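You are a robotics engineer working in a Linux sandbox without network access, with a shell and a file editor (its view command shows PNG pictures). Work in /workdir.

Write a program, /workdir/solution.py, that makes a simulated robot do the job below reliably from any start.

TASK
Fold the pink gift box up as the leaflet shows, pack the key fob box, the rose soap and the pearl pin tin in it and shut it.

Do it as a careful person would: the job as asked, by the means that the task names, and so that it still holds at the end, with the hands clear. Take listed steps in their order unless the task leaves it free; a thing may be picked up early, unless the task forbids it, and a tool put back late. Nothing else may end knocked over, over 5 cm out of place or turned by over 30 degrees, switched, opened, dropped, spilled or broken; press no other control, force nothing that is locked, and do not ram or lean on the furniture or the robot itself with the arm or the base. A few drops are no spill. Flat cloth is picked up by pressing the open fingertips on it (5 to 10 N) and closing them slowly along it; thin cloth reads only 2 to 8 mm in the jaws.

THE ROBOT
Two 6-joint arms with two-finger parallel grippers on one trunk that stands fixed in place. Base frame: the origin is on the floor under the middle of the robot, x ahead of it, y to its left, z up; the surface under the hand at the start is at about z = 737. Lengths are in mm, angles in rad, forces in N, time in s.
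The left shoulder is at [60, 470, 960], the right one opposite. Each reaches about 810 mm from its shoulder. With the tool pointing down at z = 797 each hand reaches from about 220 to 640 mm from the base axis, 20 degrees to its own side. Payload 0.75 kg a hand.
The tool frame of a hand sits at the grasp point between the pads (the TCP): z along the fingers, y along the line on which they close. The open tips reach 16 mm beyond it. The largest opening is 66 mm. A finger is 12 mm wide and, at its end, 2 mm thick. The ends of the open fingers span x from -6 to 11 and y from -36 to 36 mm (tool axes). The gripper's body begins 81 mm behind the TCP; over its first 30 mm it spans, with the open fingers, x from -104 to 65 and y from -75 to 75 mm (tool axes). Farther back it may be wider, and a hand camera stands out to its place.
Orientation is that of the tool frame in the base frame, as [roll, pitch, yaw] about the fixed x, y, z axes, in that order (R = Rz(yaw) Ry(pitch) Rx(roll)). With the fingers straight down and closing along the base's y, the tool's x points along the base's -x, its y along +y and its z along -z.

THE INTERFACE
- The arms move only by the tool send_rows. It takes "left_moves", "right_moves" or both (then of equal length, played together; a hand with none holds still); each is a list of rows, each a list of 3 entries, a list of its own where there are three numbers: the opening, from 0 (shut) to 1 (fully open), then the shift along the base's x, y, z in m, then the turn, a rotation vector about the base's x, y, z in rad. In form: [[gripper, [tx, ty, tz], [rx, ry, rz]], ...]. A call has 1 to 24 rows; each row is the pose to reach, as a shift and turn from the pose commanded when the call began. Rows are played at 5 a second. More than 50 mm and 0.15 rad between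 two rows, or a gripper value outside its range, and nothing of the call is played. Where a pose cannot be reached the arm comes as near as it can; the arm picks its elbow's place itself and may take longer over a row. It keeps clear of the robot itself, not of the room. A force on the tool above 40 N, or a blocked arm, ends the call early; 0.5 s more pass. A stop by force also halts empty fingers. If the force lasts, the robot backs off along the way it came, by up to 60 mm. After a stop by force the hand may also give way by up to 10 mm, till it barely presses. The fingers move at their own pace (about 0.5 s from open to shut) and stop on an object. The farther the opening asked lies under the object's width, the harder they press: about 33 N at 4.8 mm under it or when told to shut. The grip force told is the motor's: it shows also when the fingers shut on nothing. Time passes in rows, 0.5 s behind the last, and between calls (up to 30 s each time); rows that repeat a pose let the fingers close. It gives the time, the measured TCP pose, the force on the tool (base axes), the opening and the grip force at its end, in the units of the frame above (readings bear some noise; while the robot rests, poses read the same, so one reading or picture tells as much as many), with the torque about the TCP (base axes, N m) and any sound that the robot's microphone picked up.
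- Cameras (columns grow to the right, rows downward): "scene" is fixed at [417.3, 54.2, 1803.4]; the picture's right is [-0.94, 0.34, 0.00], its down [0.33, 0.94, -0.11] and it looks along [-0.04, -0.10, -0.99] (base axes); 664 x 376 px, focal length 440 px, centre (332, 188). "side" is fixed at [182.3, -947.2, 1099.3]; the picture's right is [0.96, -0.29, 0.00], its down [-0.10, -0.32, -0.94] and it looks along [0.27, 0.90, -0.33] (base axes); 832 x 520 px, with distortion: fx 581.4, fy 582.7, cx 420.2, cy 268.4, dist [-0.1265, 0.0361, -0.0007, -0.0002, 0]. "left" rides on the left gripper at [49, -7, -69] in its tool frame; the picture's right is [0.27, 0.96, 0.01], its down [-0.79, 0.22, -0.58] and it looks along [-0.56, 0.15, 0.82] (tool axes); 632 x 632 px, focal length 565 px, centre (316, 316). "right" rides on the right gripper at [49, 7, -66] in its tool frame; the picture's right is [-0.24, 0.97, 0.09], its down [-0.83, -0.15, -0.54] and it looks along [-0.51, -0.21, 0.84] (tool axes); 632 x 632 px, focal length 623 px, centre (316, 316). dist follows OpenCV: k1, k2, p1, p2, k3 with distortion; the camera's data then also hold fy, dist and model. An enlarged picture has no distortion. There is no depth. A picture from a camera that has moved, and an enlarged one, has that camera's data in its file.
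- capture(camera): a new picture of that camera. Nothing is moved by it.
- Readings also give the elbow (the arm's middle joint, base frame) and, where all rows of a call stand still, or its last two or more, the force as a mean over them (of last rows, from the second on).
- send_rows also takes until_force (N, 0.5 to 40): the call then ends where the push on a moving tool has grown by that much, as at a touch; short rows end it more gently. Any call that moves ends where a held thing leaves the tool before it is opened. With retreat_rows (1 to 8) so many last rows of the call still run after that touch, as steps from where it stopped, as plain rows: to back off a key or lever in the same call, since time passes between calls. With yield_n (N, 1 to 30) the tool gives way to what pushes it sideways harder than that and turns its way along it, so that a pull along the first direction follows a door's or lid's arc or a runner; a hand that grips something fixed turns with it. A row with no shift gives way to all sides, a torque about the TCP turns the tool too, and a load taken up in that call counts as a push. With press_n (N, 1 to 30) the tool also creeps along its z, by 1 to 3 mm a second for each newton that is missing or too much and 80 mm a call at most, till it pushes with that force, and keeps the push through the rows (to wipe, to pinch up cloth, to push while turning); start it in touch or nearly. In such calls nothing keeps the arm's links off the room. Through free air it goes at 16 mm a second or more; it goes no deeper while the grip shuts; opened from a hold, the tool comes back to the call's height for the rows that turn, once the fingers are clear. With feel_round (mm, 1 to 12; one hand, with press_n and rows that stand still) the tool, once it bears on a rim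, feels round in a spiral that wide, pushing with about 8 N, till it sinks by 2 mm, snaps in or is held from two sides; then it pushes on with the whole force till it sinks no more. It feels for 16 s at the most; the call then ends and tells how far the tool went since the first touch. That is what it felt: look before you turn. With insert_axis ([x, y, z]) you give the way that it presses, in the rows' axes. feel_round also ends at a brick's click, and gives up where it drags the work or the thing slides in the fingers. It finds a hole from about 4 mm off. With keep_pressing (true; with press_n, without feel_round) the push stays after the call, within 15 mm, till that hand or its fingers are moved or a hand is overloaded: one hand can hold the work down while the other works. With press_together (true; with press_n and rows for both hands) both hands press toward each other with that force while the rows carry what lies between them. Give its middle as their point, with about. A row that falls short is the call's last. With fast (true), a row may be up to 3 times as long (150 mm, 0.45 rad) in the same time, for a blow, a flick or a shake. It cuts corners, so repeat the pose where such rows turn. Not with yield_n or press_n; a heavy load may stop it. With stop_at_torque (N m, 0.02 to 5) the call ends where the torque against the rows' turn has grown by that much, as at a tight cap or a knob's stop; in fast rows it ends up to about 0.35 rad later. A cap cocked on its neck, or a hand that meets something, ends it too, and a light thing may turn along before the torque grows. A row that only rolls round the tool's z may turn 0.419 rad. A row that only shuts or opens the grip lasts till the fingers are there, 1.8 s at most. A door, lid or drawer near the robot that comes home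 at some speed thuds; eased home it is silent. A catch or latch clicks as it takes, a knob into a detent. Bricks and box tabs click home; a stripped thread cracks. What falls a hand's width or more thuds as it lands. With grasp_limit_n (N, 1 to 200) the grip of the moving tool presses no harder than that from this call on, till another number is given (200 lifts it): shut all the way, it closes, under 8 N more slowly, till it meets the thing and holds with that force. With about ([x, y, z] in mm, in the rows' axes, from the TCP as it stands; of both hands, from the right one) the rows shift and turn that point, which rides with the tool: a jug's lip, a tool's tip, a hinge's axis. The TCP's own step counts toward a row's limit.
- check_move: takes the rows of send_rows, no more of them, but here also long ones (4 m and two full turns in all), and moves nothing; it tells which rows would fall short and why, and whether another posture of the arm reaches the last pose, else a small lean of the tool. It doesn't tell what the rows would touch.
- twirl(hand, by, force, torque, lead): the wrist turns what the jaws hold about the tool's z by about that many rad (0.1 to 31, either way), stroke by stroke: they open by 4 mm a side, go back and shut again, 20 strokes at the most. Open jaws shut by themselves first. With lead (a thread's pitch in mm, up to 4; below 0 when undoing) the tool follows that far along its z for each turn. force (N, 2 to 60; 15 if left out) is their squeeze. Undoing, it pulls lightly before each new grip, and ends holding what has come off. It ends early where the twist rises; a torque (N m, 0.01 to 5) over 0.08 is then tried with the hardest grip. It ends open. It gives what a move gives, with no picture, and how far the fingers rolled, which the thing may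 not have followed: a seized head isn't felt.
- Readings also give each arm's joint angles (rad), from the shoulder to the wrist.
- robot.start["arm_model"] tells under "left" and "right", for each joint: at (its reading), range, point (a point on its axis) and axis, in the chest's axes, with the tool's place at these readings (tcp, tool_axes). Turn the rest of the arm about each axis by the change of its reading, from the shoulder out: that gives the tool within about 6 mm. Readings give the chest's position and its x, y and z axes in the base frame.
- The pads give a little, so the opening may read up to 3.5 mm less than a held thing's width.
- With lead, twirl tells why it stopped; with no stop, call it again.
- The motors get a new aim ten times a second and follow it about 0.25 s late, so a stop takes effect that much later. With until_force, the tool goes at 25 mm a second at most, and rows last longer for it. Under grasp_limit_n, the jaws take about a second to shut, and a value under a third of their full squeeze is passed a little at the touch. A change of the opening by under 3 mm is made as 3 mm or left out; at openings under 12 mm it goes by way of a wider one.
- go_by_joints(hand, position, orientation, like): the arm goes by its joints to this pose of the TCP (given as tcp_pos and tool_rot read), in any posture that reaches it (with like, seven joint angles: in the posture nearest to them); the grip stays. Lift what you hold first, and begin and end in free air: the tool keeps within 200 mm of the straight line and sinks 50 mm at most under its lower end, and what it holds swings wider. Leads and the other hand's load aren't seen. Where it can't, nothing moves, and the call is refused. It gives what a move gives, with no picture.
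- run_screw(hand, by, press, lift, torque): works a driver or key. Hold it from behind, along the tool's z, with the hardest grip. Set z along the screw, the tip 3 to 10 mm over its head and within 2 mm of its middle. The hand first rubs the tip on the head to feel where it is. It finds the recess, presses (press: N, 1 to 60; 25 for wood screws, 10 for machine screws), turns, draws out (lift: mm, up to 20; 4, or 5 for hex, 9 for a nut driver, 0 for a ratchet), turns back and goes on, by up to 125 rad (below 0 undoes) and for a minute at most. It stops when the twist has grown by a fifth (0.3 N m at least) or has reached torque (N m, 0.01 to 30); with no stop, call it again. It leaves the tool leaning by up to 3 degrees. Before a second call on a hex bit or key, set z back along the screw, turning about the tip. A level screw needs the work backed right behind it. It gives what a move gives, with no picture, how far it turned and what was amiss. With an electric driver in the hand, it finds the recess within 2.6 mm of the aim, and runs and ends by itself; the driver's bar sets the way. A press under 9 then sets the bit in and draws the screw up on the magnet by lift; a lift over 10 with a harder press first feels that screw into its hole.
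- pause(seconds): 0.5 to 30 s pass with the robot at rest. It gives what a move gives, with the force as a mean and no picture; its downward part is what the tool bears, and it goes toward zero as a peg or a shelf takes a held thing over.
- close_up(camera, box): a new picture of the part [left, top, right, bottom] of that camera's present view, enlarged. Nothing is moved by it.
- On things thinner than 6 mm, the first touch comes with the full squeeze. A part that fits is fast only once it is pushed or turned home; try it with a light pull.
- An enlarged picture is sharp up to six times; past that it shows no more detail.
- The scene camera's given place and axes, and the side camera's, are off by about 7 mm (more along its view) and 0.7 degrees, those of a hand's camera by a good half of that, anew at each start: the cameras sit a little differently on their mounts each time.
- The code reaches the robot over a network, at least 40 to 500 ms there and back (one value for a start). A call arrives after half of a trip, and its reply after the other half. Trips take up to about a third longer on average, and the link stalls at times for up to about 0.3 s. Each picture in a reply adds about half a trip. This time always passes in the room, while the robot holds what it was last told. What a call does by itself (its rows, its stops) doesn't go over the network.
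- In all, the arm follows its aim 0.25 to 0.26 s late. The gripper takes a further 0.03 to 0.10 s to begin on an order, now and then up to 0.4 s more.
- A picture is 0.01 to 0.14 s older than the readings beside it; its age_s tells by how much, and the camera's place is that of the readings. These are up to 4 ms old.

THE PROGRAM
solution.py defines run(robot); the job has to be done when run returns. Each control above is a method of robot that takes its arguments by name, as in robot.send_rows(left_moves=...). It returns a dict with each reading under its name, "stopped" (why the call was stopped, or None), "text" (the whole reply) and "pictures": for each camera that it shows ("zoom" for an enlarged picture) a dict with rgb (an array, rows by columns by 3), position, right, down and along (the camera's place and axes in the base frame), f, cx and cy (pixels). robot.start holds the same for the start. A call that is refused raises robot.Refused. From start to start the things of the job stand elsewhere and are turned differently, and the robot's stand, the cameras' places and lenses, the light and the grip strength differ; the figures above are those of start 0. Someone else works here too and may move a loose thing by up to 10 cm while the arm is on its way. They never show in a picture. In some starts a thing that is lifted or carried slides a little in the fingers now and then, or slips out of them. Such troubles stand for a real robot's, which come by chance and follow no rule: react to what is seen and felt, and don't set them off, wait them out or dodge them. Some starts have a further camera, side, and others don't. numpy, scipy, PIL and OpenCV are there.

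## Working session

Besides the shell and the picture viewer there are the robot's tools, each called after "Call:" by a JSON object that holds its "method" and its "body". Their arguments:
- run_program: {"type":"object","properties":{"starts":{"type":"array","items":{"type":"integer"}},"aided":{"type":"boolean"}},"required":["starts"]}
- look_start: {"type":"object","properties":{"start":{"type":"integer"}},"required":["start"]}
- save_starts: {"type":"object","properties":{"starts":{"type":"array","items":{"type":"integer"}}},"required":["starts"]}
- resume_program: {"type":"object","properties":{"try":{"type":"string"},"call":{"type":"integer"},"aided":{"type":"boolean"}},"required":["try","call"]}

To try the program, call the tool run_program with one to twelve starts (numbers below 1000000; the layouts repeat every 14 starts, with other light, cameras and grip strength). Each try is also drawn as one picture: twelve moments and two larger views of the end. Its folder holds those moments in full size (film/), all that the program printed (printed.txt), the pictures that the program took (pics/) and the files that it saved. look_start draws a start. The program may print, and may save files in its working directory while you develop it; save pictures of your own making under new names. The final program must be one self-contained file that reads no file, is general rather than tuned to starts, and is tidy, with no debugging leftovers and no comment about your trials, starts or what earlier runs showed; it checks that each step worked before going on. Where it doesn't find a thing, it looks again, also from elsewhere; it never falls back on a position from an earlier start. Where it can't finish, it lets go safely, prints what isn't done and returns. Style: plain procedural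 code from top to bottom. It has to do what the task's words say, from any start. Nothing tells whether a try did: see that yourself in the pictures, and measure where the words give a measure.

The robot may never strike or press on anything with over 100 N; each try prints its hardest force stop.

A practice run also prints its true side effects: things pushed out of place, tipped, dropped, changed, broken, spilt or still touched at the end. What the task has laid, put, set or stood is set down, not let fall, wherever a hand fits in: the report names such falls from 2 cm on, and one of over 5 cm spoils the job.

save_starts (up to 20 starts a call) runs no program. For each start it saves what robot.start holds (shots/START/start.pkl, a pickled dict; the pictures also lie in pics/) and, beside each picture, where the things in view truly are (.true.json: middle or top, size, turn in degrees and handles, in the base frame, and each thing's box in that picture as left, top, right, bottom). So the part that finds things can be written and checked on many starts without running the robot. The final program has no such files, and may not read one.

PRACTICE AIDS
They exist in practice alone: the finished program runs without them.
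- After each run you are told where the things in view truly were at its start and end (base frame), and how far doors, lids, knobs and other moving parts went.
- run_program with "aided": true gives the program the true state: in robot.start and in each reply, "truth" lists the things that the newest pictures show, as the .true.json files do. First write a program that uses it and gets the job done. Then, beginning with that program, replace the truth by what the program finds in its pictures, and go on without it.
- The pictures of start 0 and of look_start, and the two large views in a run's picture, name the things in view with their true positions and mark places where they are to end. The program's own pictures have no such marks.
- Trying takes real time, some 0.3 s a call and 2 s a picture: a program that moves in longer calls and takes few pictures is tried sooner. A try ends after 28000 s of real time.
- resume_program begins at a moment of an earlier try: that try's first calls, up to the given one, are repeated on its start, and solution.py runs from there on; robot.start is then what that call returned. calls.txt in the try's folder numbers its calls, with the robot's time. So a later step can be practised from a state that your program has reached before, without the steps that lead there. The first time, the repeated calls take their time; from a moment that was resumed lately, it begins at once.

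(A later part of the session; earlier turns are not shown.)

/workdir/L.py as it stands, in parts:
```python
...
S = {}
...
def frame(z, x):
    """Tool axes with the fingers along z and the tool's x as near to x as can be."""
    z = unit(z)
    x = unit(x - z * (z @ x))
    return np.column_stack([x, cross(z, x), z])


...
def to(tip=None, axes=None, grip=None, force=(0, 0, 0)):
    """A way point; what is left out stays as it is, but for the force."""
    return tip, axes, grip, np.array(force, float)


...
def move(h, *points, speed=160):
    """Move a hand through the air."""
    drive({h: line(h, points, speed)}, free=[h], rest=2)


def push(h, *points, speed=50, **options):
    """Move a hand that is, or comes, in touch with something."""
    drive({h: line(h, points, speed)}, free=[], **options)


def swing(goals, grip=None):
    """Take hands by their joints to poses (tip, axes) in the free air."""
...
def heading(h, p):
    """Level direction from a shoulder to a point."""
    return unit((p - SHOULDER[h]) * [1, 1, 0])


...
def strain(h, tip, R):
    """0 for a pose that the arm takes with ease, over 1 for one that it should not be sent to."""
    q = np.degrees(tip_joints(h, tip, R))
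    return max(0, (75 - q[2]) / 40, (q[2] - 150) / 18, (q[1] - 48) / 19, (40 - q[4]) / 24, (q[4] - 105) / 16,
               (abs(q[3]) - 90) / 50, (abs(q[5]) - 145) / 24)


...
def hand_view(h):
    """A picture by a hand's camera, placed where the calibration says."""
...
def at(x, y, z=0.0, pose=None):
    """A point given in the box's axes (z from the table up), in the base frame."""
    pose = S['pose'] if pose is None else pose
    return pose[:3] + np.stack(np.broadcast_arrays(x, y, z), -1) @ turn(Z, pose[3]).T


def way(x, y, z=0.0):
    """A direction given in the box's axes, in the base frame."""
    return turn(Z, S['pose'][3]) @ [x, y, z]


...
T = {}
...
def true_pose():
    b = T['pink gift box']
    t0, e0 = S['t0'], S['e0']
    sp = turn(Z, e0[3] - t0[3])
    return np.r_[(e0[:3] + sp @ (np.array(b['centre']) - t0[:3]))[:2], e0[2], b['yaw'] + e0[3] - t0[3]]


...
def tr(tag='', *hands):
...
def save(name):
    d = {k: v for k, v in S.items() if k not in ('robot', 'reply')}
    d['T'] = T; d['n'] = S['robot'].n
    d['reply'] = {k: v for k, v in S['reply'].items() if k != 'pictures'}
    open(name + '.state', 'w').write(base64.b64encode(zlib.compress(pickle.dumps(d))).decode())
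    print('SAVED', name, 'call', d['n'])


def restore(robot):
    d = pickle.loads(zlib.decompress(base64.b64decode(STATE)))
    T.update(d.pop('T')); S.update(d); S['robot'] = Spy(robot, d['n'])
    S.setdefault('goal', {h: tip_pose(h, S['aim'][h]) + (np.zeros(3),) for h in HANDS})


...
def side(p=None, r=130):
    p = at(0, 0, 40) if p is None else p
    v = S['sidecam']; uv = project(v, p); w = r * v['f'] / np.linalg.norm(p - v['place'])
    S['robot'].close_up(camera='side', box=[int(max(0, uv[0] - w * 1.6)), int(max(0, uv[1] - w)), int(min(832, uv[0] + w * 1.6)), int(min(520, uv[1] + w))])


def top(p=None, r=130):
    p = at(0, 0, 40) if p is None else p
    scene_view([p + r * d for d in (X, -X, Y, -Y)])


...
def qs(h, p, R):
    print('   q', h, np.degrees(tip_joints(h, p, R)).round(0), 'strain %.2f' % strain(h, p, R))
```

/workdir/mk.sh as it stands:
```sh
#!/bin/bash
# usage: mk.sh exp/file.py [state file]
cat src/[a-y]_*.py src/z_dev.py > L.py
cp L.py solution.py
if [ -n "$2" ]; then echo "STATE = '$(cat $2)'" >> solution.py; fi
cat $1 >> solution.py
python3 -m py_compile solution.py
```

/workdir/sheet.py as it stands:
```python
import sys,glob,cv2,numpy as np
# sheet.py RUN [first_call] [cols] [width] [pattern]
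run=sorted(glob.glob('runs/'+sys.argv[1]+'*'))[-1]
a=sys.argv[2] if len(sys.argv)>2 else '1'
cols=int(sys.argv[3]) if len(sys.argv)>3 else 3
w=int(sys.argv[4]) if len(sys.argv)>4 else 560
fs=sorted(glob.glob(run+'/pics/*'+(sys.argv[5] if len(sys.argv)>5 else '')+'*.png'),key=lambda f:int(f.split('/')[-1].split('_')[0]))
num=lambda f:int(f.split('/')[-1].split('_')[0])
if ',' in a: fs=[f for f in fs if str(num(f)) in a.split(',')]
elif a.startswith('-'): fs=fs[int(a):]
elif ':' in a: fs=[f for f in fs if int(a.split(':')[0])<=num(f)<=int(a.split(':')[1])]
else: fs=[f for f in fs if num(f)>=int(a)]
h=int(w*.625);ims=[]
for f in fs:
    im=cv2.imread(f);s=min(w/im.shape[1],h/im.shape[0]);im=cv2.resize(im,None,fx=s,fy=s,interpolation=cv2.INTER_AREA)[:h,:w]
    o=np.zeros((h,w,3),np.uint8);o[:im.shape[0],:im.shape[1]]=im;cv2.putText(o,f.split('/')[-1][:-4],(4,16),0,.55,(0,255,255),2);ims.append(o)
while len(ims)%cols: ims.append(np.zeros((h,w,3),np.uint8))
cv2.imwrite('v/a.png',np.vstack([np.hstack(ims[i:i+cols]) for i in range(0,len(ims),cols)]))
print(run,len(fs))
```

```bash
cd /workdir; cat > exp/e8.py <<'EOF'
def run(robot):
    restore(robot)
    h = 'right'
    S['pose'] = true_pose()
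    lean, F, y = 15, 11, 50
    R = frame(way(np.tan(np.radians(lean)), 0, -1), way(0, 1))
    o = R[:, 1] * 33 * np.sign(R[2, 1])
    p = at(-148, y, 1); qs(h, p + o, R)
    swing({h: (p + o + 60 * Z, R)}, grip=1); move(h, p + o + 12 * Z)
    push(h, p + o)
    push(h, at(-139.5, y, -.5) + o, to(force=way(F, 0, 0)), speed=25); top(); tr('in', h)
    def P(a, r, d=0):
        c, s = np.cos(np.radians(a)), np.sin(np.radians(a))
        return at(-86.5 - r * c - d * s, y, 1.5 + r * s - d * c) + o
    for a, f in ((8, 11), (16, 11), (24, 9), (32, 6), (40, 3)):
        c, s = np.cos(np.radians(a)), np.sin(np.radians(a))
        push(h, to(P(a, 53, 1.5), force=way(f * c, 0, -f * s)), speed=20); tr(a, h)
    hand_view(h); side(); top()
    push(h, P(45, 38, 1.5), speed=25); tr('under', h)
    for a in (55, 70, 90, 105, 120, 135):
        push(h, P(a - 15, 38, 1.5), P(a, 38, 1.5), speed=40); tr(a, h)
        if a in (90, 120): side(); top()
        push(h, P(a - 20, 40, 1.5), P(a - 45, 45, 1.5), P(max(a - 60, 10), 55, 1.5), speed=60); tr('  back', h)
    S['robot'].pause(seconds=20); tr('later')
EOF
./mk.sh exp/e8.py runs/009_start0/hold.state
```

```text
(no output)
```

Call:
{"method": "resume_program", "body": {"try": "009_start0", "call": 38, "aided": true}}

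```text
start 0: the program ran to its end; ended at 165 s after 31 calls; force stops 0; side effects: order box is still touched; order box front is still touched; picture: runs/011_start0/film.png
truly, at the start (base frame, mm): pink gift box middle [371.0, -136.0, 738.0], turned 165.0 degrees; key fob box middle [333.0, 129.0, 747.0], turned -150.0 degrees; pink gift box inside top [371.0, -138.0, 740.0], turned 165.0 degrees; rose soap middle [409.0, 252.0, 747.0], turned 127.0 degrees; pearl pin tin middle [434.0, 153.0, 746.0], turned -42.0 degrees; pink gift box back wall middle [343.0, -241.0, 738.0], turned to -0.0 degrees (shut 90.0, open 0.0); pink gift box left side middle [480.0, -166.0, 738.0], turned to -0.0 degrees (shut 90.0, open 0.0); pink gift box left back ear middle [452.0, -269.0, 738.0], turned to 0.0 degrees (shut 90.0, open 0.0); pink gift box right side middle [262.0, -106.0, 738.0], turned to -0.0 degrees (shut 90.0, open 0.0); pink gift box front wall middle [399.0, -32.0, 738.0], turned to -0.0 degrees (shut 90.0, open 0.0); pink gift box right back ear middle [234.0, -210.0, 738.0], turned to 0.0 degrees (shut 90.0, open 0.0); pink gift box left front ear middle [508.0, -62.0, 738.0], turned to -0.0 degrees (shut 90.0, open 0.0); pink gift box wall top middle [407.0, -3.0, 738.0], turned to -0.0 degrees (shut 90.0, open 0.0); pink gift box lid middle [316.0, -340.0, 738.0], turned to 0.0 degrees (shut 90.0, open 0.0); pink gift box inner wall middle [415.0, 26.0, 738.0], turned to -0.0 degrees (shut 90.0, open 0.0); pink gift box right front ear middle [290.0, -3.0, 738.0], turned to -0.0 degrees (shut 90.0, open 0.0)
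truly, at the end (base frame, mm): pink gift box middle [365.0, -138.0, 738.0], turned 162.0 degrees; key fob box middle [333.0, 129.0, 747.0], turned -150.0 degrees; pink gift box inside top [365.0, -139.0, 740.0], turned 162.0 degrees; rose soap middle [409.0, 252.0, 747.0], turned 127.0 degrees; pearl pin tin middle [434.0, 153.0, 746.0], turned -42.0 degrees; pink gift box front wall middle [399.0, -35.0, 738.0], turned to -0.0 degrees (shut 90.0, open 0.0); pink gift box wall top middle [408.0, -6.0, 738.0], turned to 0.0 degrees (shut 90.0, open 0.0); pink gift box left side middle [473.0, -173.0, 738.0], turned to -0.0 degrees (shut 90.0, open 0.0); pink gift box right front ear middle [291.0, 0.0, 738.0], turned to 0.0 degrees (shut 90.0, open 0.0); pink gift box right side middle [258.0, -102.0, 738.0], turned to 0.0 degrees (shut 90.0, open 0.0); pink gift box left back ear middle [439.0, -275.0, 738.0], turned to 0.0 degrees (shut 90.0, open 0.0); pink gift box inner wall middle [417.0, 22.0, 738.0], turned to -0.0 degrees (shut 90.0, open 0.0); pink gift box back wall middle [332.0, -241.0, 738.0], turned to 0.0 degrees (shut 90.0, open 0.0); pink gift box left front ear middle [506.0, -71.0, 738.0], turned to 0.0 degrees (shut 90.0, open 0.0); pink gift box right back ear middle [224.0, -205.0, 738.0], turned to 0.0 degrees (shut 90.0, open 0.0); pink gift box left lid wing middle [396.0, -373.0, 738.0], turned to 0.0 degrees (shut 90.0, open 0.0)
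truly, parts that move: pink gift box back wall turns from 90 (shut) to 0 (open) degrees: -0 at the start, -0 to -0 on the way, 0 at the end; pink gift box left side turns from 90 (shut) to 0 (open) degrees: -0 at the start, -0 to 8.7 on the way, -0 at the end; pink gift box left back ear turns from 90 (shut) to 0 (open) degrees: 0 at the start, 0 to 0 on the way, 0 at the end; pink gift box right side turns from 90 (shut) to 0 (open) degrees: -0 at the start, -0 to -0 on the way, 0 at the end; pink gift box front wall turns from 90 (shut) to 0 (open) degrees: -0 at the start, -0 to -0 on the way, -0 at the end; pink gift box right back ear turns from 90 (shut) to 0 (open) degrees: 0 at the start, 0 to 0 on the way, 0 at the end; pink gift box left front ear turns from 90 (shut) to 0 (open) degrees: -0 at the start, -0 to -0 on the way, 0 at the end; pink gift box wall top turns from 90 (shut) to 0 (open) degrees: -0 at the start, -0 to -0 on the way, 0 at the end
   q right [ 29.  50.  72.   9.  70. -51.] strain 0.09
[43] in  box[1. 0.] -1 t0 | r [-107.5   52.9   10.2] e[0.1 2.9 2.2] F[-15.  -4.   6.]
[44] 8  box[4. 2.] -2 t0 | r [-102.5   59.2   10.8] e[ 4.8  9.2 -5.1] F[-14.  -5.  -4.]
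[45] 16 Ls=5 box[5. 3.] -3 t0 | r [-100.6   61.6   15.7] e[ 5.4 11.6 -7.5] F[-16.  -4.  -4.]
[46] 24 Ls=8 box[5. 3.] -3 t0 | r [-100.4   61.9   18.7] e[  3.3  11.9 -11.5] F[-12.  -5.  -6.]
[47] 32  box[5. 3.] -3 t0 | r [-89.4  51.4  28.3] e[11.   1.4 -8.6] F[-5. -7. -4.]
[48] 40  box[5. 3.] -3 t0 | r [-90.2  51.7  36.6] e[ 6.   1.7 -6.3] F[-6. -7. -4.]
[52] under  box[5. 3.] -3 t0 | r [-84.2  51.5  31.2] e[-1.7  1.5 -4.6] F[-6. -7. -3.]
[53] 55  box[5. 3.] -3 t0 | r [-79.5  52.4  36.1] e[-1.8  2.4 -4.2] F[-6. -6. -3.]
[54]   back  box[5. 3.] -3 t0 | r [-109.6   51.9   14.9] e[-0.5  1.9 -3.2] F[6. 6. 1.]
[55] 70  box[5. 3.] -3 t0 | r [-71.3  50.9  40.9] e[-2.3  0.9 -4.3] F[-6. -5. -4.]
[56]   back  box[5. 3.] -3 t0 | r [-109.2   51.1   17.5] e[-0.1  1.1 -0.6] F[6. 5. 1.]
[57] 90  box[5. 3.] -3 t0 | r [-57.3  50.8  44.2] e[-1.2  0.8 -3.8] F[-6. -5. -3.]
[60]   back  box[5. 3.] -3 t0 | r [-104.5   53.1   32.5] e[-1.5  3.1 -3.7] F[6. 6. 1.]
[61] 105  box[5. 3.] -3 t0 | r [-47.   50.6  43.8] e[-0.7  0.6 -3.3] F[-6. -6. -2.]
[62]   back  box[5. 3.] -3 t0 | r [-95.7  51.8  46. ] e[-1.1  1.8 -1.9] F[ 5.  5. -1.]
[63] 120  box[5. 3.] -3 t0 | r [-37.2  49.9  41.2] e[-0.3 -0.1 -2.5] F[-5. -6. -3.]
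[66]   back  box[5. 3.] -3 t0 | r [-84.9  51.8  55.9] e[-1.5  1.8 -1. ] F[6. 5. 0.]
[67] 135  box[5. 3.] -3 t0 | r [-29.8  50.7  35. ] e[-1.   0.7 -3. ] F[-4. -6. -2.]
[68]   back  box[5. 3.] -3 t0 | r [-70.9  51.6  60.5] e[-0.6  1.6 -2.2] F[4. 5. 1.]
[69] later  box[5. 3.] -3 t0
```

```bash
cd /workdir; cat > exp/e8.py <<'EOF'
def run(robot):
    restore(robot)
    h = 'right'
    S['pose'] = true_pose()
    lean, F, y = 5, 14, 45
    R = frame(way(np.tan(np.radians(lean)), 0, -1), way(0, 1))
    o = R[:, 1] * 33 * np.sign(R[2, 1])
    p = at(-148, y, 1); qs(h, p + o, R)
    swing({h: (p + o + 60 * Z, R)}, grip=1); move(h, p + o + 12 * Z)
    push(h, p + o)
    push(h, at(-139.5, y, -.5) + o, to(force=way(F, 0, -3)), speed=25); top(); tr('in', h)
    def P(a, r, d=0):
        c, s = np.cos(np.radians(a)), np.sin(np.radians(a))
        return at(-86.5 - r * c - d * s, y, 1.5 + r * s - d * c) + o
    for a, f in ((8, 14), (16, 14), (24, 14), (32, 14), (40, 12), (50, 10)):
        c, s = np.cos(np.radians(a)), np.sin(np.radians(a))
        S['pose'] = true_pose()
        push(h, to(P(a, 53, 1.5), force=way(f * c + 2 * s, 0, -f * s + 2 * c)), speed=30); tr(a, h)
    hand_view(h); side(); top()
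    push(h, P(50, 65), speed=25); tr('free', h)
    if T['left side']['now'] < 8: return
    push(h, P(0, 70), P(4, 50), P(20, 40), speed=50); tr('under', h)
    for a in (55, 70, 90, 105, 120, 135):
        push(h, P(a - 15, 38, 1.5), P(a, 38, 1.5), speed=40); tr(a, h)
        if a in (90, 120): side(); top()
        push(h, P(a - 20, 40, 1.5), P(a - 45, 45, 1.5), P(max(a - 60, 10), 55, 1.5), speed=60); tr('  back', h)
    S['robot'].pause(seconds=20); tr('later')
EOF
./mk.sh exp/e8.py runs/009_start0/hold.state
```

```text
(no output)
```

Call:
{"method": "resume_program", "body": {"try": "009_start0", "call": 38, "aided": true}}

```text
start 0: the program ran to its end; ended at 116 s after 15 calls; force stops 0; side effects: order box is still touched; order box front is still touched; picture: runs/012_start0/film.png
truly, at the start (base frame, mm): pink gift box middle [371.0, -136.0, 738.0], turned 165.0 degrees; key fob box middle [333.0, 129.0, 747.0], turned -150.0 degrees; pink gift box inside top [371.0, -138.0, 740.0], turned 165.0 degrees; rose soap middle [409.0, 252.0, 747.0], turned 127.0 degrees; pearl pin tin middle [434.0, 153.0, 746.0], turned -42.0 degrees; pink gift box back wall middle [343.0, -241.0, 738.0], turned to -0.0 degrees (shut 90.0, open 0.0); pink gift box left side middle [480.0, -166.0, 738.0], turned to -0.0 degrees (shut 90.0, open 0.0); pink gift box left back ear middle [452.0, -269.0, 738.0], turned to 0.0 degrees (shut 90.0, open 0.0); pink gift box right side middle [262.0, -106.0, 738.0], turned to -0.0 degrees (shut 90.0, open 0.0); pink gift box front wall middle [399.0, -32.0, 738.0], turned to -0.0 degrees (shut 90.0, open 0.0); pink gift box right back ear middle [234.0, -210.0, 738.0], turned to 0.0 degrees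 (shut 90.0, open 0.0); pink gift box left front ear middle [508.0, -62.0, 738.0], turned to -0.0 degrees (shut 90.0, open 0.0); pink gift box wall top middle [407.0, -3.0, 738.0], turned to -0.0 degrees (shut 90.0, open 0.0); pink gift box lid middle [316.0, -340.0, 738.0], turned to 0.0 degrees (shut 90.0, open 0.0); pink gift box inner wall middle [415.0, 26.0, 738.0], turned to -0.0 degrees (shut 90.0, open 0.0); pink gift box right front ear middle [290.0, -3.0, 738.0], turned to -0.0 degrees (shut 90.0, open 0.0)
truly, at the end (base frame, mm): pink gift box middle [345.0, -143.0, 738.0], turned 152.0 degrees; key fob box middle [333.0, 129.0, 747.0], turned -150.0 degrees; pink gift box inside top [345.0, -145.0, 740.0], turned 152.0 degrees; rose soap middle [409.0, 252.0, 747.0], turned 127.0 degrees; pearl pin tin middle [434.0, 153.0, 746.0], turned -42.0 degrees; pink gift box front wall middle [397.0, -48.0, 738.0], turned to -0.0 degrees (shut 90.0, open 0.0); pink gift box left side middle [445.0, -197.0, 738.0], turned to 0.0 degrees (shut 90.0, open 0.0); pink gift box left back ear middle [394.0, -291.0, 738.0], turned to -0.0 degrees (shut 90.0, open 0.0); pink gift box wall top middle [411.0, -21.0, 738.0], turned to 0.0 degrees (shut 90.0, open 0.0); pink gift box right front ear middle [297.0, 5.0, 738.0], turned to 0.0 degrees (shut 90.0, open 0.0); pink gift box right side middle [246.0, -89.0, 738.0], turned to 0.0 degrees (shut 90.0, open 0.0); pink gift box inner wall middle [425.0, 5.0, 738.0], turned to 0.0 degrees (shut 90.0, open 0.0); pink gift box back wall middle [294.0, -238.0, 738.0], turned to 0.0 degrees (shut 90.0, open 0.0); pink gift box left front ear middle [496.0, -102.0, 738.0], turned to 0.0 degrees (shut 90.0, open 0.0);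 pink gift box left lid wing middle [334.0, -381.0, 738.0], turned to 0.0 degrees (shut 90.0, open 0.0); pink gift box right back ear middle [195.0, -184.0, 738.0], turned to 0.0 degrees (shut 90.0, open 0.0)
truly, parts that move: pink gift box back wall turns from 90 (shut) to 0 (open) degrees: -0 at the start, -0 to -0 on the way, 0 at the end; pink gift box left side turns from 90 (shut) to 0 (open) degrees: -0 at the start, -0 to 11.7 on the way, 0 at the end; pink gift box left back ear turns from 90 (shut) to 0 (open) degrees: 0 at the start, 0 to 0 on the way, -0 at the end; pink gift box right side turns from 90 (shut) to 0 (open) degrees: -0 at the start, -0 to -0 on the way, 0 at the end; pink gift box front wall turns from 90 (shut) to 0 (open) degrees: -0 at the start, -0 to -0 on the way, -0 at the end; pink gift box right back ear turns from 90 (shut) to 0 (open) degrees: 0 at the start, 0 to 0 on the way, 0 at the end; pink gift box left front ear turns from 90 (shut) to 0 (open) degrees: -0 at the start, -0 to -0 on the way, 0 at the end; pink gift box wall top turns from 90 (shut) to 0 (open) degrees: -0 at the start, -0 to -0 on the way, 0 at the end
   q right [ 32.  45.  80.   2.  58. -46.] strain 0.00
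[43] in  box[2. 1.] -1 t0 | r [-104.8   50.3    3.8] e[1.8 5.3 1.4] F[-12.  -1.  11.]
[44] 8  box[4. 3.] -3 t0 | r [-100.4   57.5    4.7] e[ 5.9 11.9 -5.5] F[-16.  -3.  -4.]
[45] 16 Ls=5 box[7. 4.] -4 t0 | r [-98.2  62.2   9.7] e[ 6.8 14.9 -7.8] F[-15.  -5.  -4.]
[46] 24 Ls=11 box[7. 5.] -4 t0 | r [-97.6  66.1  15.6] e[ 5.4 16.5 -9. ] F[-14.  -4.  -5.]
[47] 32  box[2. 2.] -1 t0 | r [-69.4  56.4  20.9] e[ 30.7   4.6 -10.3] F[-4. -5. -3.]
[48] 40  box[0. 0.] 0 t0 | r [-72.1  58.   27.6] e[23.9  5.6 -9.7] F[-4. -6. -3.]
[49] 50  box[0. 0.] 0 t0 | r [-71.9  58.3  35. ] e[17.8  5.9 -9. ] F[-2. -6. -4.]
[53] free  box[0. 0.] 0 t0 | r [-98.3  56.6  51.7] e[-2.1  4.2 -2.4] F[-0.  1. -4.]
```

```bash
cd /workdir; cat > exp/e8.py <<'EOF'
def run(robot):
    restore(robot)
    g = 'left'; p = at(75, -10, 3); R = frame(.6 * heading(g, p) - Z, way(1, 0)); qs(g, p, R)
    swing({g: (p + 100 * Z, R)}, grip=0); move(g, p + 15 * Z); push(g, p + 2 * Z, to(force=-16 * Z)); top(); tr('hold', g)
    save('hold')
    h = 'right'
    S['pose'] = true_pose()
    lean, F, y = 5, 12, 5
    R = frame(way(np.tan(np.radians(lean)), -.2, -1), way(0, 1))
    o = R[:, 1] * 33 * np.sign(R[2, 1])
    p = at(-148, y, 1); qs(h, p + o, R)
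    swing({h: (p + o + 60 * Z, R)}, grip=1); move(h, p + o + 12 * Z)
    push(h, p + o)
    def P(a, r, d=0):
        c, s = np.cos(np.radians(a)), np.sin(np.radians(a))
        return at(-86.5 - r * c - d * s, y, 1.5 + r * s - d * c) + o
    pts = []
    for a, f, n in ((8, 12, 2.5), (16, 12, 4), (24, 12, 4), (32, 12, 4), (40, 10, 4), (50, 8, 4)):
        c, s = np.cos(np.radians(a)), np.sin(np.radians(a))
        pts.append(to(P(a, 53, 1.5), force=way(f * c + n * s, 0, -f * s + n * c)))
    push(h, at(-139.5, y, .5) + o, to(force=way(F, 0, -2)), speed=25); top(); tr('in', h, g)
    push(h, *pts, speed=45); tr('up', h, g)
    hand_view(h); side(); top(); tr('up', h, g)
    push(h, P(50, 65), speed=25); tr('free', h)
    if T['left side']['now'] < 8: return
    push(h, P(0, 70), P(4, 50), P(20, 40), speed=50); tr('under', h)
    for a in (55, 70, 90, 105, 120, 135):
        push(h, P(a - 15, 38, 1.5), P(a, 38, 1.5), speed=40); tr(a, h)
        if a in (90, 120): side(); top()
        push(h, P(a - 20, 40, 1.5), P(a - 45, 45, 1.5), P(max(a - 60, 10), 55, 1.5), speed=60); tr('  back', h)
    S['robot'].pause(seconds=20); tr('later')
EOF
./mk.sh exp/e8.py runs/009_start0/cal.state
```

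```text
(no output)
```

Call:
{"method": "resume_program", "body": {"try": "009_start0", "call": 33, "aided": true}}

```text
start 0: the program ran to its end; ended at 108 s after 15 calls; force stops 0; side effects: order box is still touched; picture: runs/013_start0/film.png
truly, at the start (base frame, mm): pink gift box middle [371.0, -136.0, 738.0], turned 165.0 degrees; key fob box middle [333.0, 129.0, 747.0], turned -150.0 degrees; pink gift box inside top [371.0, -138.0, 740.0], turned 165.0 degrees; rose soap middle [409.0, 252.0, 747.0], turned 127.0 degrees; pearl pin tin middle [434.0, 153.0, 746.0], turned -42.0 degrees; pink gift box back wall middle [343.0, -241.0, 738.0], turned to -0.0 degrees (shut 90.0, open 0.0); pink gift box left side middle [480.0, -166.0, 738.0], turned to -0.0 degrees (shut 90.0, open 0.0); pink gift box left back ear middle [452.0, -269.0, 738.0], turned to 0.0 degrees (shut 90.0, open 0.0); pink gift box right side middle [262.0, -106.0, 738.0], turned to -0.0 degrees (shut 90.0, open 0.0); pink gift box front wall middle [399.0, -32.0, 738.0], turned to -0.0 degrees (shut 90.0, open 0.0); pink gift box right back ear middle [234.0, -210.0, 738.0], turned to 0.0 degrees (shut 90.0, open 0.0); pink gift box left front ear middle [508.0, -62.0, 738.0], turned to -0.0 degrees (shut 90.0, open 0.0); pink gift box wall top middle [407.0, -3.0, 738.0], turned to -0.0 degrees (shut 90.0, open 0.0); pink gift box lid middle [316.0, -340.0, 738.0], turned to 0.0 degrees (shut 90.0, open 0.0); pink gift box inner wall middle [415.0, 26.0, 738.0], turned to -0.0 degrees (shut 90.0, open 0.0); pink gift box right front ear middle [290.0, -3.0, 738.0], turned to -0.0 degrees (shut 90.0, open 0.0)
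truly, at the end (base frame, mm): pink gift box middle [364.0, -138.0, 738.0], turned 162.0 degrees; key fob box middle [333.0, 129.0, 747.0], turned -150.0 degrees; pink gift box inside top [364.0, -139.0, 740.0], turned 162.0 degrees; rose soap middle [409.0, 252.0, 747.0], turned 127.0 degrees; pearl pin tin middle [434.0, 153.0, 746.0], turned -42.0 degrees; pink gift box right side middle [257.0, -102.0, 739.0], turned to 0.5 degrees (shut 90.0, open 0.0); pink gift box left side middle [472.0, -173.0, 738.0], turned to 0.1 degrees (shut 90.0, open 0.0); pink gift box right front ear middle [291.0, 0.0, 739.0], turned to 0.1 degrees (shut 90.0, open 0.0); pink gift box front wall middle [398.0, -35.0, 738.0], turned to 0.4 degrees (shut 90.0, open 0.0); pink gift box left front ear middle [505.0, -71.0, 738.0], turned to 0.2 degrees (shut 90.0, open 0.0); pink gift box left back ear middle [438.0, -275.0, 738.0], turned to 0.2 degrees (shut 90.0, open 0.0); pink gift box right back ear middle [223.0, -204.0, 739.0], turned to 0.2 degrees (shut 90.0, open 0.0); pink gift box wall top middle [407.0, -7.0, 739.0], turned to -0.1 degrees (shut 90.0, open 0.0); pink gift box back wall middle [330.0, -241.0, 738.0], turned to 0.0 degrees (shut 90.0, open 0.0); pink gift box inner wall middle [417.0, 21.0, 739.0], turned to -0.0 degrees (shut 90.0, open 0.0); pink gift box left lid wing middle [394.0, -374.0, 738.0], turned to -0.0 degrees (shut 90.0, open 0.0)
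truly, parts that move: pink gift box back wall turns from 90 (shut) to 0 (open) degrees: -0 at the start, -0 to 0.6 on the way, 0 at the end; pink gift box left side turns from 90 (shut) to 0 (open) degrees: -0 at the start, -0 to 8.7 on the way, 0.1 at the end; pink gift box left back ear turns from 90 (shut) to 0 (open) degrees: 0 at the start, 0 to 0.2 on the way, 0.2 at the end; pink gift box right side turns from 90 (shut) to 0 (open) degrees: -0 at the start, -0 to 7.2 on the way, 0.5 at the end; pink gift box front wall turns from 90 (shut) to 0 (open) degrees: -0 at the start, -0 to 1.4 on the way, 0.4 at the end; pink gift box right back ear turns from 90 (shut) to 0 (open) degrees: 0 at the start, 0 to 0.2 on the way, 0.2 at the end; pink gift box left front ear turns from 90 (shut) to 0 (open) degrees: -0 at the start, -0 to 0.2 on the way, 0.2 at the end; pink gift box wall top turns from 90 (shut) to 0 (open) degrees: -0 at the start, -0.1 to -0 on the way, -0.1 at the end
   q left [64. 52. 74.  6. 26. 56.] strain 0.57
[38] hold  box[ 0. -1.] 0 t0 | l [ 76.2 -12.6   4.5] e[ 1.2 -2.6 -0.5] F[-5.  6. 23.]
SAVED hold call 38
   q right [ 32.  46.  80.  13.  50. -52.] strain 0.00
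[43] in  box[1. 0.] 0 t0 | r [-106.3    7.3    5.1] e[0.4 2.3 1.7] F[-11.  -4.  10.] | l [ 76.4 -11.9   4.5] e[ 1.6 -2.9 -0.5] F[-3.  5. 25.]
[44] up Ls=8 Rs=7 fw=1 box[7. 4.] -3 t7 | r [-97.4  17.8  40.3] e[-8.5 12.8 -3.7] F[-16.  -6.  -3.] | l [ 80.7 -11.8   4.7] e[ 6.  -2.8 -0.3] F[ 3. -3. 33.]
[47] up Ls=8 Rs=7 fw=1 box[7. 4.] -3 t7 | r [-97.4  17.8  40.3] e[-8.5 12.8 -3.7] F[-16.  -6.  -3.] | l [ 80.7 -11.8   4.7] e[ 6.  -2.8 -0.3] F[ 3. -3. 33.]
[48] free  box[6. 5.] -3 t0 | r [-96.2   6.6  50. ] e[-0.8  1.6 -4.1] F[ 0.  0. -4.]
```

```bash
cd /workdir; python3 sheet.py 013 -3 2 900
```

```text
runs/013_start0 3
```

View /workdir/v/a.png

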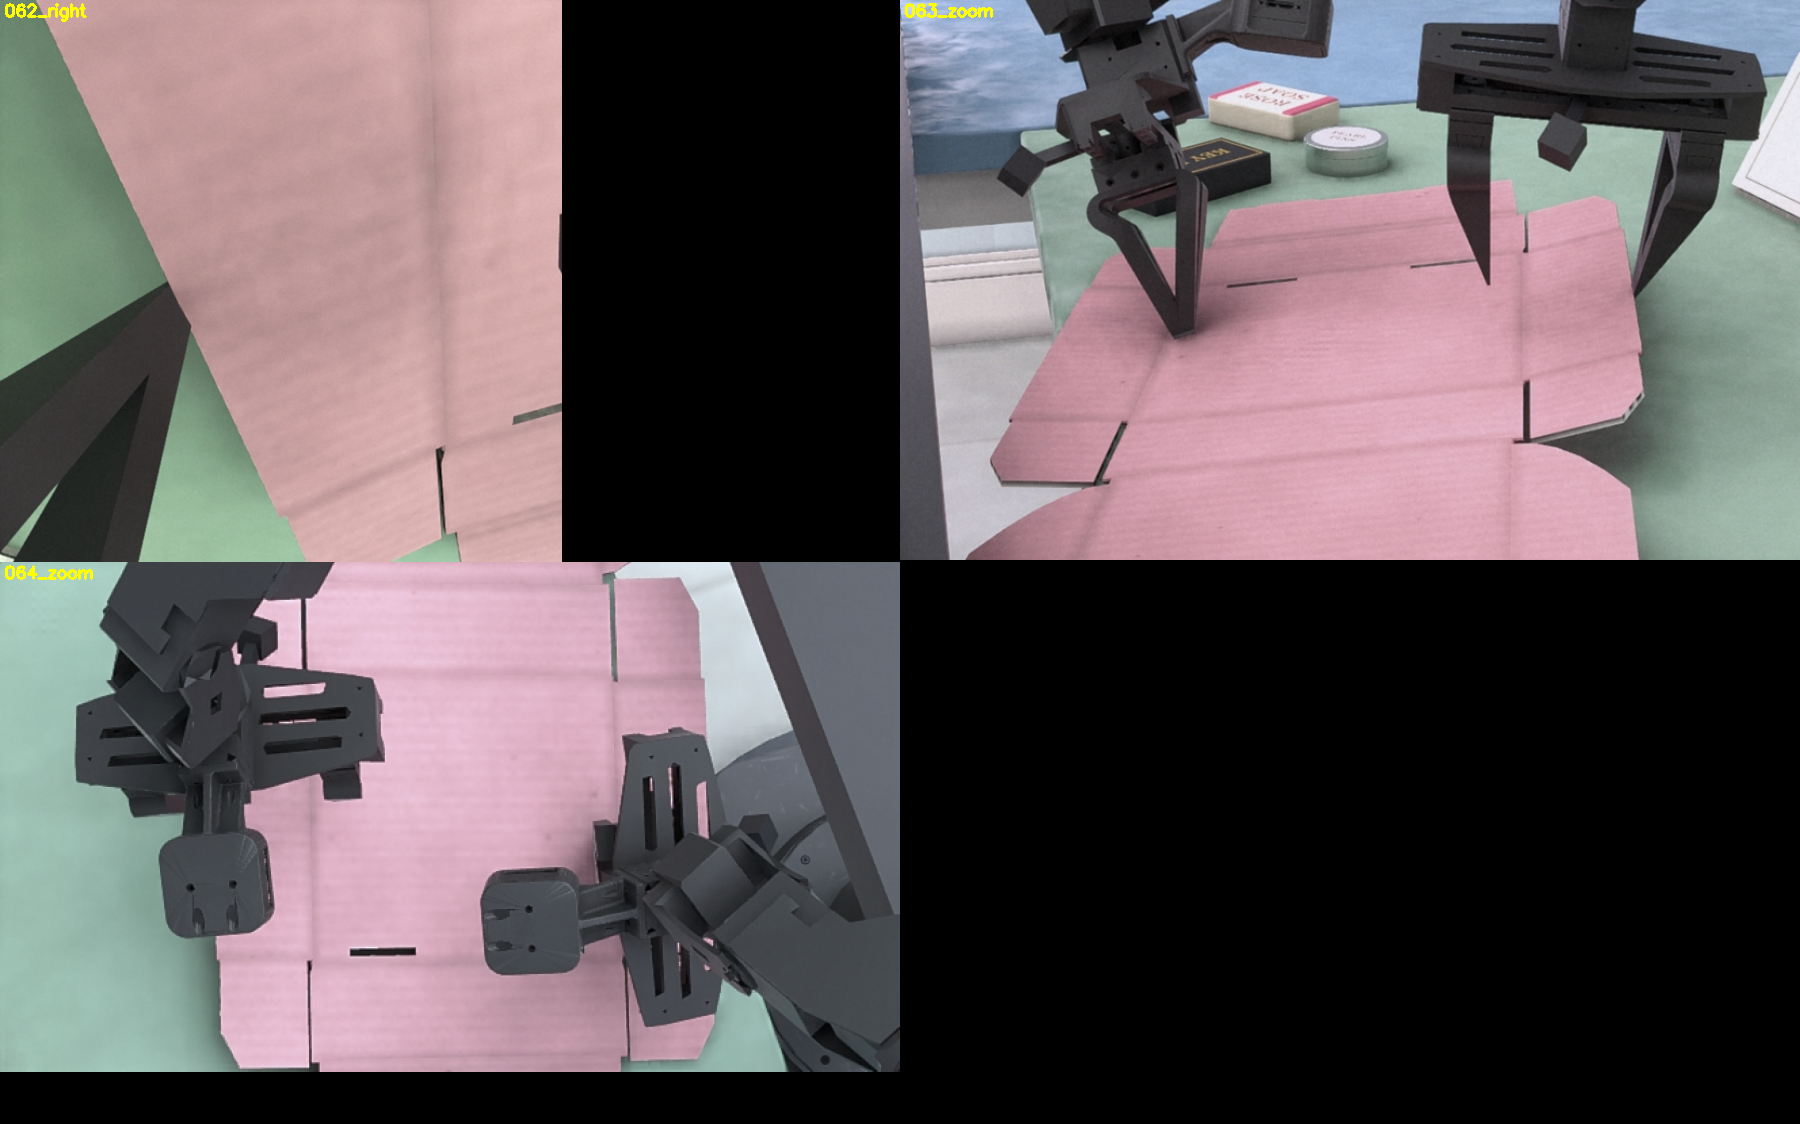

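```bash
cd /workdir; cat > exp/e9.py <<'EOF'
def run(robot):
    restore(robot)
    g = 'left'; h = 'right'
    S['pose'] = true_pose()
    F, y = 10, 5
    def W(x, z, lean, f=(0, 0, 0), grip=1):
        R = frame(way(np.sin(np.radians(lean)), -.2, -np.cos(np.radians(lean))), way(0, 1))
        return to(at(x, y, z) + R[:, 1] * 33 * grip * np.sign(R[:, 1] @ way(-1, 0)), R, force=way(*f))
    p, R = W(-148, 1, 5)[:2]
    swing({h: (p + 60 * Z, R)}, grip=1); move(h, p + 12 * Z)
    push(h, p)
    push(h, W(-139.5, .5, 5), W(-139.5, .5, 5, (F, 0, -2)), speed=25); top(); tr('in', h, g)
    push(h, W(-134, 20, 5, (F, 0, 0)), speed=45); tr('up', h, g)
    for lean in (20, 30, 40, 50):
        w = W(-134, 20, lean, (F, 0, 0)); qs(h, *w[:2])
        if strain(h, *w[:2]) > 1.1: break
        push(h, w); tr(lean, h, g); side(at(-130, 0, 25), 60)
    hand_view(h)
    save('under')
EOF
./mk.sh exp/e9.py runs/013_start0/hold.state
```

```text
(no output)
```

Call:
{"method": "resume_program", "body": {"try": "013_start0", "call": 38, "aided": true}}

```text
start 0: the program ran to its end; ended at 107 s after 9 calls; force stops 0; side effects: order box is still touched; picture: runs/014_start0/film.png
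truly, at the start (base frame, mm): pink gift box middle [371.0, -136.0, 738.0], turned 165.0 degrees; key fob box middle [333.0, 129.0, 747.0], turned -150.0 degrees; pink gift box inside top [371.0, -138.0, 740.0], turned 165.0 degrees; rose soap middle [409.0, 252.0, 747.0], turned 127.0 degrees; pearl pin tin middle [434.0, 153.0, 746.0], turned -42.0 degrees; pink gift box back wall middle [343.0, -241.0, 738.0], turned to -0.0 degrees (shut 90.0, open 0.0); pink gift box left side middle [480.0, -166.0, 738.0], turned to -0.0 degrees (shut 90.0, open 0.0); pink gift box left back ear middle [452.0, -269.0, 738.0], turned to 0.0 degrees (shut 90.0, open 0.0); pink gift box right side middle [262.0, -106.0, 738.0], turned to -0.0 degrees (shut 90.0, open 0.0); pink gift box front wall middle [399.0, -32.0, 738.0], turned to -0.0 degrees (shut 90.0, open 0.0); pink gift box right back ear middle [234.0, -210.0, 738.0], turned to 0.0 degrees (shut 90.0, open 0.0); pink gift box left front ear middle [508.0, -62.0, 738.0], turned to -0.0 degrees (shut 90.0, open 0.0); pink gift box wall top middle [407.0, -3.0, 738.0], turned to -0.0 degrees (shut 90.0, open 0.0); pink gift box lid middle [316.0, -340.0, 738.0], turned to 0.0 degrees (shut 90.0, open 0.0); pink gift box inner wall middle [415.0, 26.0, 738.0], turned to -0.0 degrees (shut 90.0, open 0.0); pink gift box right front ear middle [290.0, -3.0, 738.0], turned to -0.0 degrees (shut 90.0, open 0.0)
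truly, at the end (base frame, mm): pink gift box middle [370.0, -135.0, 738.0], turned 165.0 degrees; key fob box middle [333.0, 129.0, 747.0], turned -150.0 degrees; pink gift box inside top [370.0, -136.0, 740.0], turned 165.0 degrees; rose soap middle [409.0, 252.0, 747.0], turned 127.0 degrees; pearl pin tin middle [434.0, 153.0, 746.0], turned -42.0 degrees; pink gift box right side middle [261.0, -105.0, 738.0], turned to 0.0 degrees (shut 90.0, open 0.0); pink gift box left side middle [479.0, -165.0, 738.0], turned to -0.0 degrees (shut 90.0, open 0.0); pink gift box right front ear middle [290.0, -1.0, 738.0], turned to 0.0 degrees (shut 90.0, open 0.0); pink gift box left front ear middle [508.0, -61.0, 738.0], turned to -0.0 degrees (shut 90.0, open 0.0); pink gift box left back ear middle [450.0, -268.0, 738.0], turned to 0.0 degrees (shut 90.0, open 0.0); pink gift box front wall middle [399.0, -30.0, 738.0], turned to 0.0 degrees (shut 90.0, open 0.0); pink gift box right back ear middle [233.0, -208.0, 738.0], turned to 0.0 degrees (shut 90.0, open 0.0); pink gift box wall top middle [407.0, -1.0, 738.0], turned to -0.0 degrees (shut 90.0, open 0.0); pink gift box back wall middle [341.0, -239.0, 738.0], turned to 0.0 degrees (shut 90.0, open 0.0); pink gift box inner wall middle [414.0, 27.0, 738.0], turned to -0.0 degrees (shut 90.0, open 0.0); pink gift box left lid wing middle [412.0, -369.0, 738.0], turned to -0.0 degrees (shut 90.0, open 0.0)
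truly, parts that move: pink gift box back wall turns from 90 (shut) to 0 (open) degrees: -0 at the start, -0 to -0 on the way, 0 at the end; pink gift box left side turns from 90 (shut) to 0 (open) degrees: -0 at the start, -0 to -0 on the way, -0 at the end; pink gift box left back ear turns from 90 (shut) to 0 (open) degrees: 0 at the start, 0 to 0 on the way, 0 at the end; pink gift box right side turns from 90 (shut) to 0 (open) degrees: -0 at the start, -0 to -0 on the way, 0 at the end; pink gift box front wall turns from 90 (shut) to 0 (open) degrees: -0 at the start, -0 to -0 on the way, 0 at the end; pink gift box right back ear turns from 90 (shut) to 0 (open) degrees: 0 at the start, 0 to 0 on the way, 0 at the end; pink gift box left front ear turns from 90 (shut) to 0 (open) degrees: -0 at the start, -0 to -0 on the way, -0 at the end; pink gift box wall top turns from 90 (shut) to 0 (open) degrees: -0 at the start, -0 to -0 on the way, -0 at the end
[43] in  box[1. 0.] 0 t0 | r [-176.     7.     4.5] e[-3.6  2.   6.9] F[-10.  -1.  13.] | l [ 76.2 -12.2   4.4] e[ 1.5 -3.1 -0.6] F[-4.  5. 24.]
[44] up  box[1. 0.] 0 t0 | r [-139.6    0.4    5.9] e[ 27.2  -4.6 -11.3] F[-8. -7. -4.] | l [ 76.3 -12.3   4.4] e[ 1.6 -3.2 -0.6] F[-3.  3. 25.]
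   q right [ 24.  62.  48.  20.  79. -55.] strain 0.75
[45] 20  box[1. 0.] 0 t0 | r [-139.9   -4.3   14.4] e[25.1 -9.3  5.7] F[ 9. 10. 13.] | l [ 76.5 -12.3   4.4] e[ 1.7 -3.3 -0.6] F[-4.  6. 22.]
   q right [ 23.  75.  26.  25.  96. -51.] strain 1.41
SAVED under call 47
```

```bash
cd /workdir; python3 sheet.py 014 -4 2 800
```

```text
runs/014_start0 4
```

View /workdir/v/a.png

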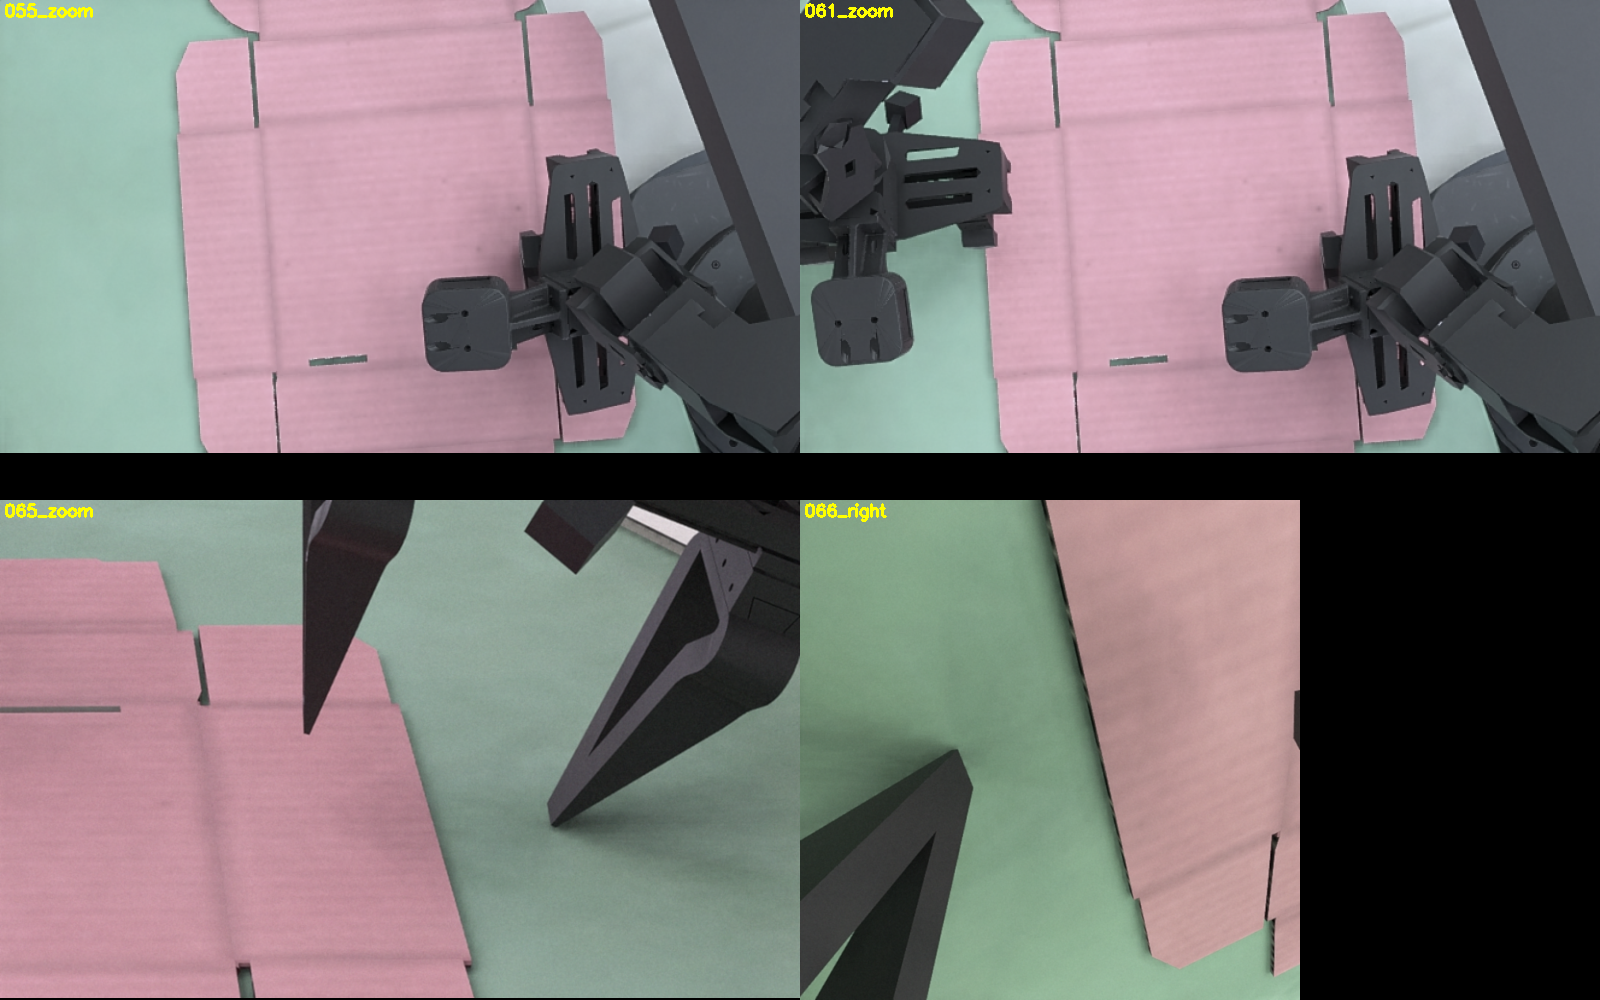

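```bash
cd /workdir; sed -i 's/np.sign(R\[:, 1\] @ way(-1, 0))/np.sign(R[:, 1] @ way(1, 0))/; s/np.radians(lean)), -.2,/np.radians(lean)), -.2 - lean \/ 80,/' exp/e9.py; ./mk.sh exp/e9.py runs/013_start0/hold.state
```

```text
(no output)
```

Call:
{"method": "resume_program", "body": {"try": "013_start0", "call": 38, "aided": true}}

```text
start 0: the program ran to its end; ended at 113 s after 15 calls; force stops 0; side effects: order box is still touched; order box left side is still touched; picture: runs/015_start0/film.png
truly, at the start (base frame, mm): pink gift box middle [371.0, -136.0, 738.0], turned 165.0 degrees; key fob box middle [333.0, 129.0, 747.0], turned -150.0 degrees; pink gift box inside top [371.0, -138.0, 740.0], turned 165.0 degrees; rose soap middle [409.0, 252.0, 747.0], turned 127.0 degrees; pearl pin tin middle [434.0, 153.0, 746.0], turned -42.0 degrees; pink gift box back wall middle [343.0, -241.0, 738.0], turned to -0.0 degrees (shut 90.0, open 0.0); pink gift box left side middle [480.0, -166.0, 738.0], turned to -0.0 degrees (shut 90.0, open 0.0); pink gift box left back ear middle [452.0, -269.0, 738.0], turned to 0.0 degrees (shut 90.0, open 0.0); pink gift box right side middle [262.0, -106.0, 738.0], turned to -0.0 degrees (shut 90.0, open 0.0); pink gift box front wall middle [399.0, -32.0, 738.0], turned to -0.0 degrees (shut 90.0, open 0.0); pink gift box right back ear middle [234.0, -210.0, 738.0], turned to 0.0 degrees (shut 90.0, open 0.0); pink gift box left front ear middle [508.0, -62.0, 738.0], turned to -0.0 degrees (shut 90.0, open 0.0); pink gift box wall top middle [407.0, -3.0, 738.0], turned to -0.0 degrees (shut 90.0, open 0.0); pink gift box lid middle [316.0, -340.0, 738.0], turned to 0.0 degrees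 (shut 90.0, open 0.0); pink gift box inner wall middle [415.0, 26.0, 738.0], turned to -0.0 degrees (shut 90.0, open 0.0); pink gift box right front ear middle [290.0, -3.0, 738.0], turned to -0.0 degrees (shut 90.0, open 0.0)
truly, at the end (base frame, mm): pink gift box middle [364.0, -137.0, 742.0], turned 162.0 degrees; key fob box middle [333.0, 129.0, 747.0], turned -150.0 degrees; pink gift box inside top [364.0, -138.0, 743.0], turned 162.0 degrees; rose soap middle [409.0, 252.0, 747.0], turned 127.0 degrees; pearl pin tin middle [434.0, 153.0, 746.0], turned -42.0 degrees; pink gift box right side middle [257.0, -102.0, 738.0], turned to 2.4 degrees (shut 90.0, open 0.0); pink gift box left side middle [472.0, -171.0, 749.0], turned to 6.0 degrees (shut 90.0, open 0.0); pink gift box right front ear middle [289.0, 0.0, 738.0], turned to 0.0 degrees (shut 90.0, open 0.0); pink gift box left back ear middle [439.0, -274.0, 749.0], turned to 0.0 degrees (shut 90.0, open 0.0); pink gift box front wall middle [397.0, -34.0, 742.0], turned to 0.4 degrees (shut 90.0, open 0.0); pink gift box right back ear middle [224.0, -205.0, 738.0], turned to 0.0 degrees (shut 90.0, open 0.0); pink gift box left front ear middle [504.0, -69.0, 749.0], turned to 0.0 degrees (shut 90.0, open 0.0); pink gift box wall top middle [406.0, -5.0, 742.0], turned to -0.0 degrees (shut 90.0, open 0.0); pink gift box back wall middle [331.0, -240.0, 742.0], turned to 0.2 degrees (shut 90.0, open 0.0); pink gift box inner wall middle [415.0, 23.0, 742.0], turned to -0.0 degrees (shut 90.0, open 0.0); pink gift box left lid wing middle [397.0, -372.0, 746.0], turned to -0.0 degrees (shut 90.0, open 0.0)
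truly, parts that move: pink gift box back wall turns from 90 (shut) to 0 (open) degrees: -0 at the start, -0 to 0.2 on the way, 0.2 at the end; pink gift box left side turns from 90 (shut) to 0 (open) degrees: -0 at the start, -0 to 6 on the way, 6 at the end; pink gift box left back ear turns from 90 (shut) to 0 (open) degrees: 0 at the start, 0 to 0 on the way, 0 at the end; pink gift box right side turns from 90 (shut) to 0 (open) degrees: -0 at the start, -0 to 2.4 on the way, 2.4 at the end; pink gift box front wall turns from 90 (shut) to 0 (open) degrees: -0 at the start, -0 to 0.4 on the way, 0.4 at the end; pink gift box right back ear turns from 90 (shut) to 0 (open) degrees: 0 at the start, 0 to 0 on the way, 0 at the end; pink gift box left front ear turns from 90 (shut) to 0 (open) degrees: -0 at the start, -0 to -0 on the way, 0 at the end; pink gift box wall top turns from 90 (shut) to 0 (open) degrees: -0 at the start, -0 to -0 on the way, -0 at the end
[43] in  box[1. 0.] 0 t0 | r [-107.1    7.1    5.2] e[-0.5  2.1  1.8] F[-11.  -3.  11.] | l [ 76.2 -12.2   4.4] e[ 1.5 -3.1 -0.6] F[-4.  5. 24.]
[44] up Ls=5 Rs=2 box[5. 2.] -2 t2 | r [-101.7   14.6   18. ] e[-0.5  9.6 -4.9] F[-16.  -6.  -4.] | l [ 79.4 -12.6   4.5] e[ 4.7 -3.6 -0.5] F[ 3. -2. 31.]
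   q right [ 25.  45.  82.  35.  58. -67.] strain 0.00
[45] 20 Ls=5 Rs=1 box[5. 3.] -3 t2 | r [-103.9   16.7   28.1] e[-0.9 11.7 -3.2] F[-8.  5.  1.] | l [ 79.9 -12.2   4.4] e[ 5.2 -3.2 -0.6] F[ 2. -2. 31.]
   q right [ 21.  48.  78.  44.  66. -70.] strain 0.02
[47] 30 Ls=5 Rs=2 box[5. 3.] -3 t2 | r [-107.2   17.5   33.9] e[-1.7 12.5 -2.6] F[-7.  4.  1.] | l [ 80.2 -12.    4.4] e[ 5.5 -3.  -0.6] F[ 2. -2. 32.]
   q right [ 18.  53.  74.  51.  74. -69.] strain 0.25
[49] 40 Ls=5 Rs=2 box[5. 3.] -3 t2 | r [-111.3   18.    39.4] e[-2.6 13.  -1.9] F[-6.  6.  2.] | l [ 80.3 -12.    4.4] e[ 5.6 -3.  -0.6] F[ 3. -2. 31.]
   q right [ 16.  57.  70.  57.  81. -66.] strain 0.49
[51] 50 Ls=6 Rs=2 box[6. 4.] -3 t2 | r [-116.1   18.4   43.8] e[-3.3 13.4 -1.5] F[-6.  5.  2.] | l [ 80.7 -11.8   4.5] e[ 5.9 -2.8 -0.5] F[ 3. -3. 31.]
SAVED under call 53
```

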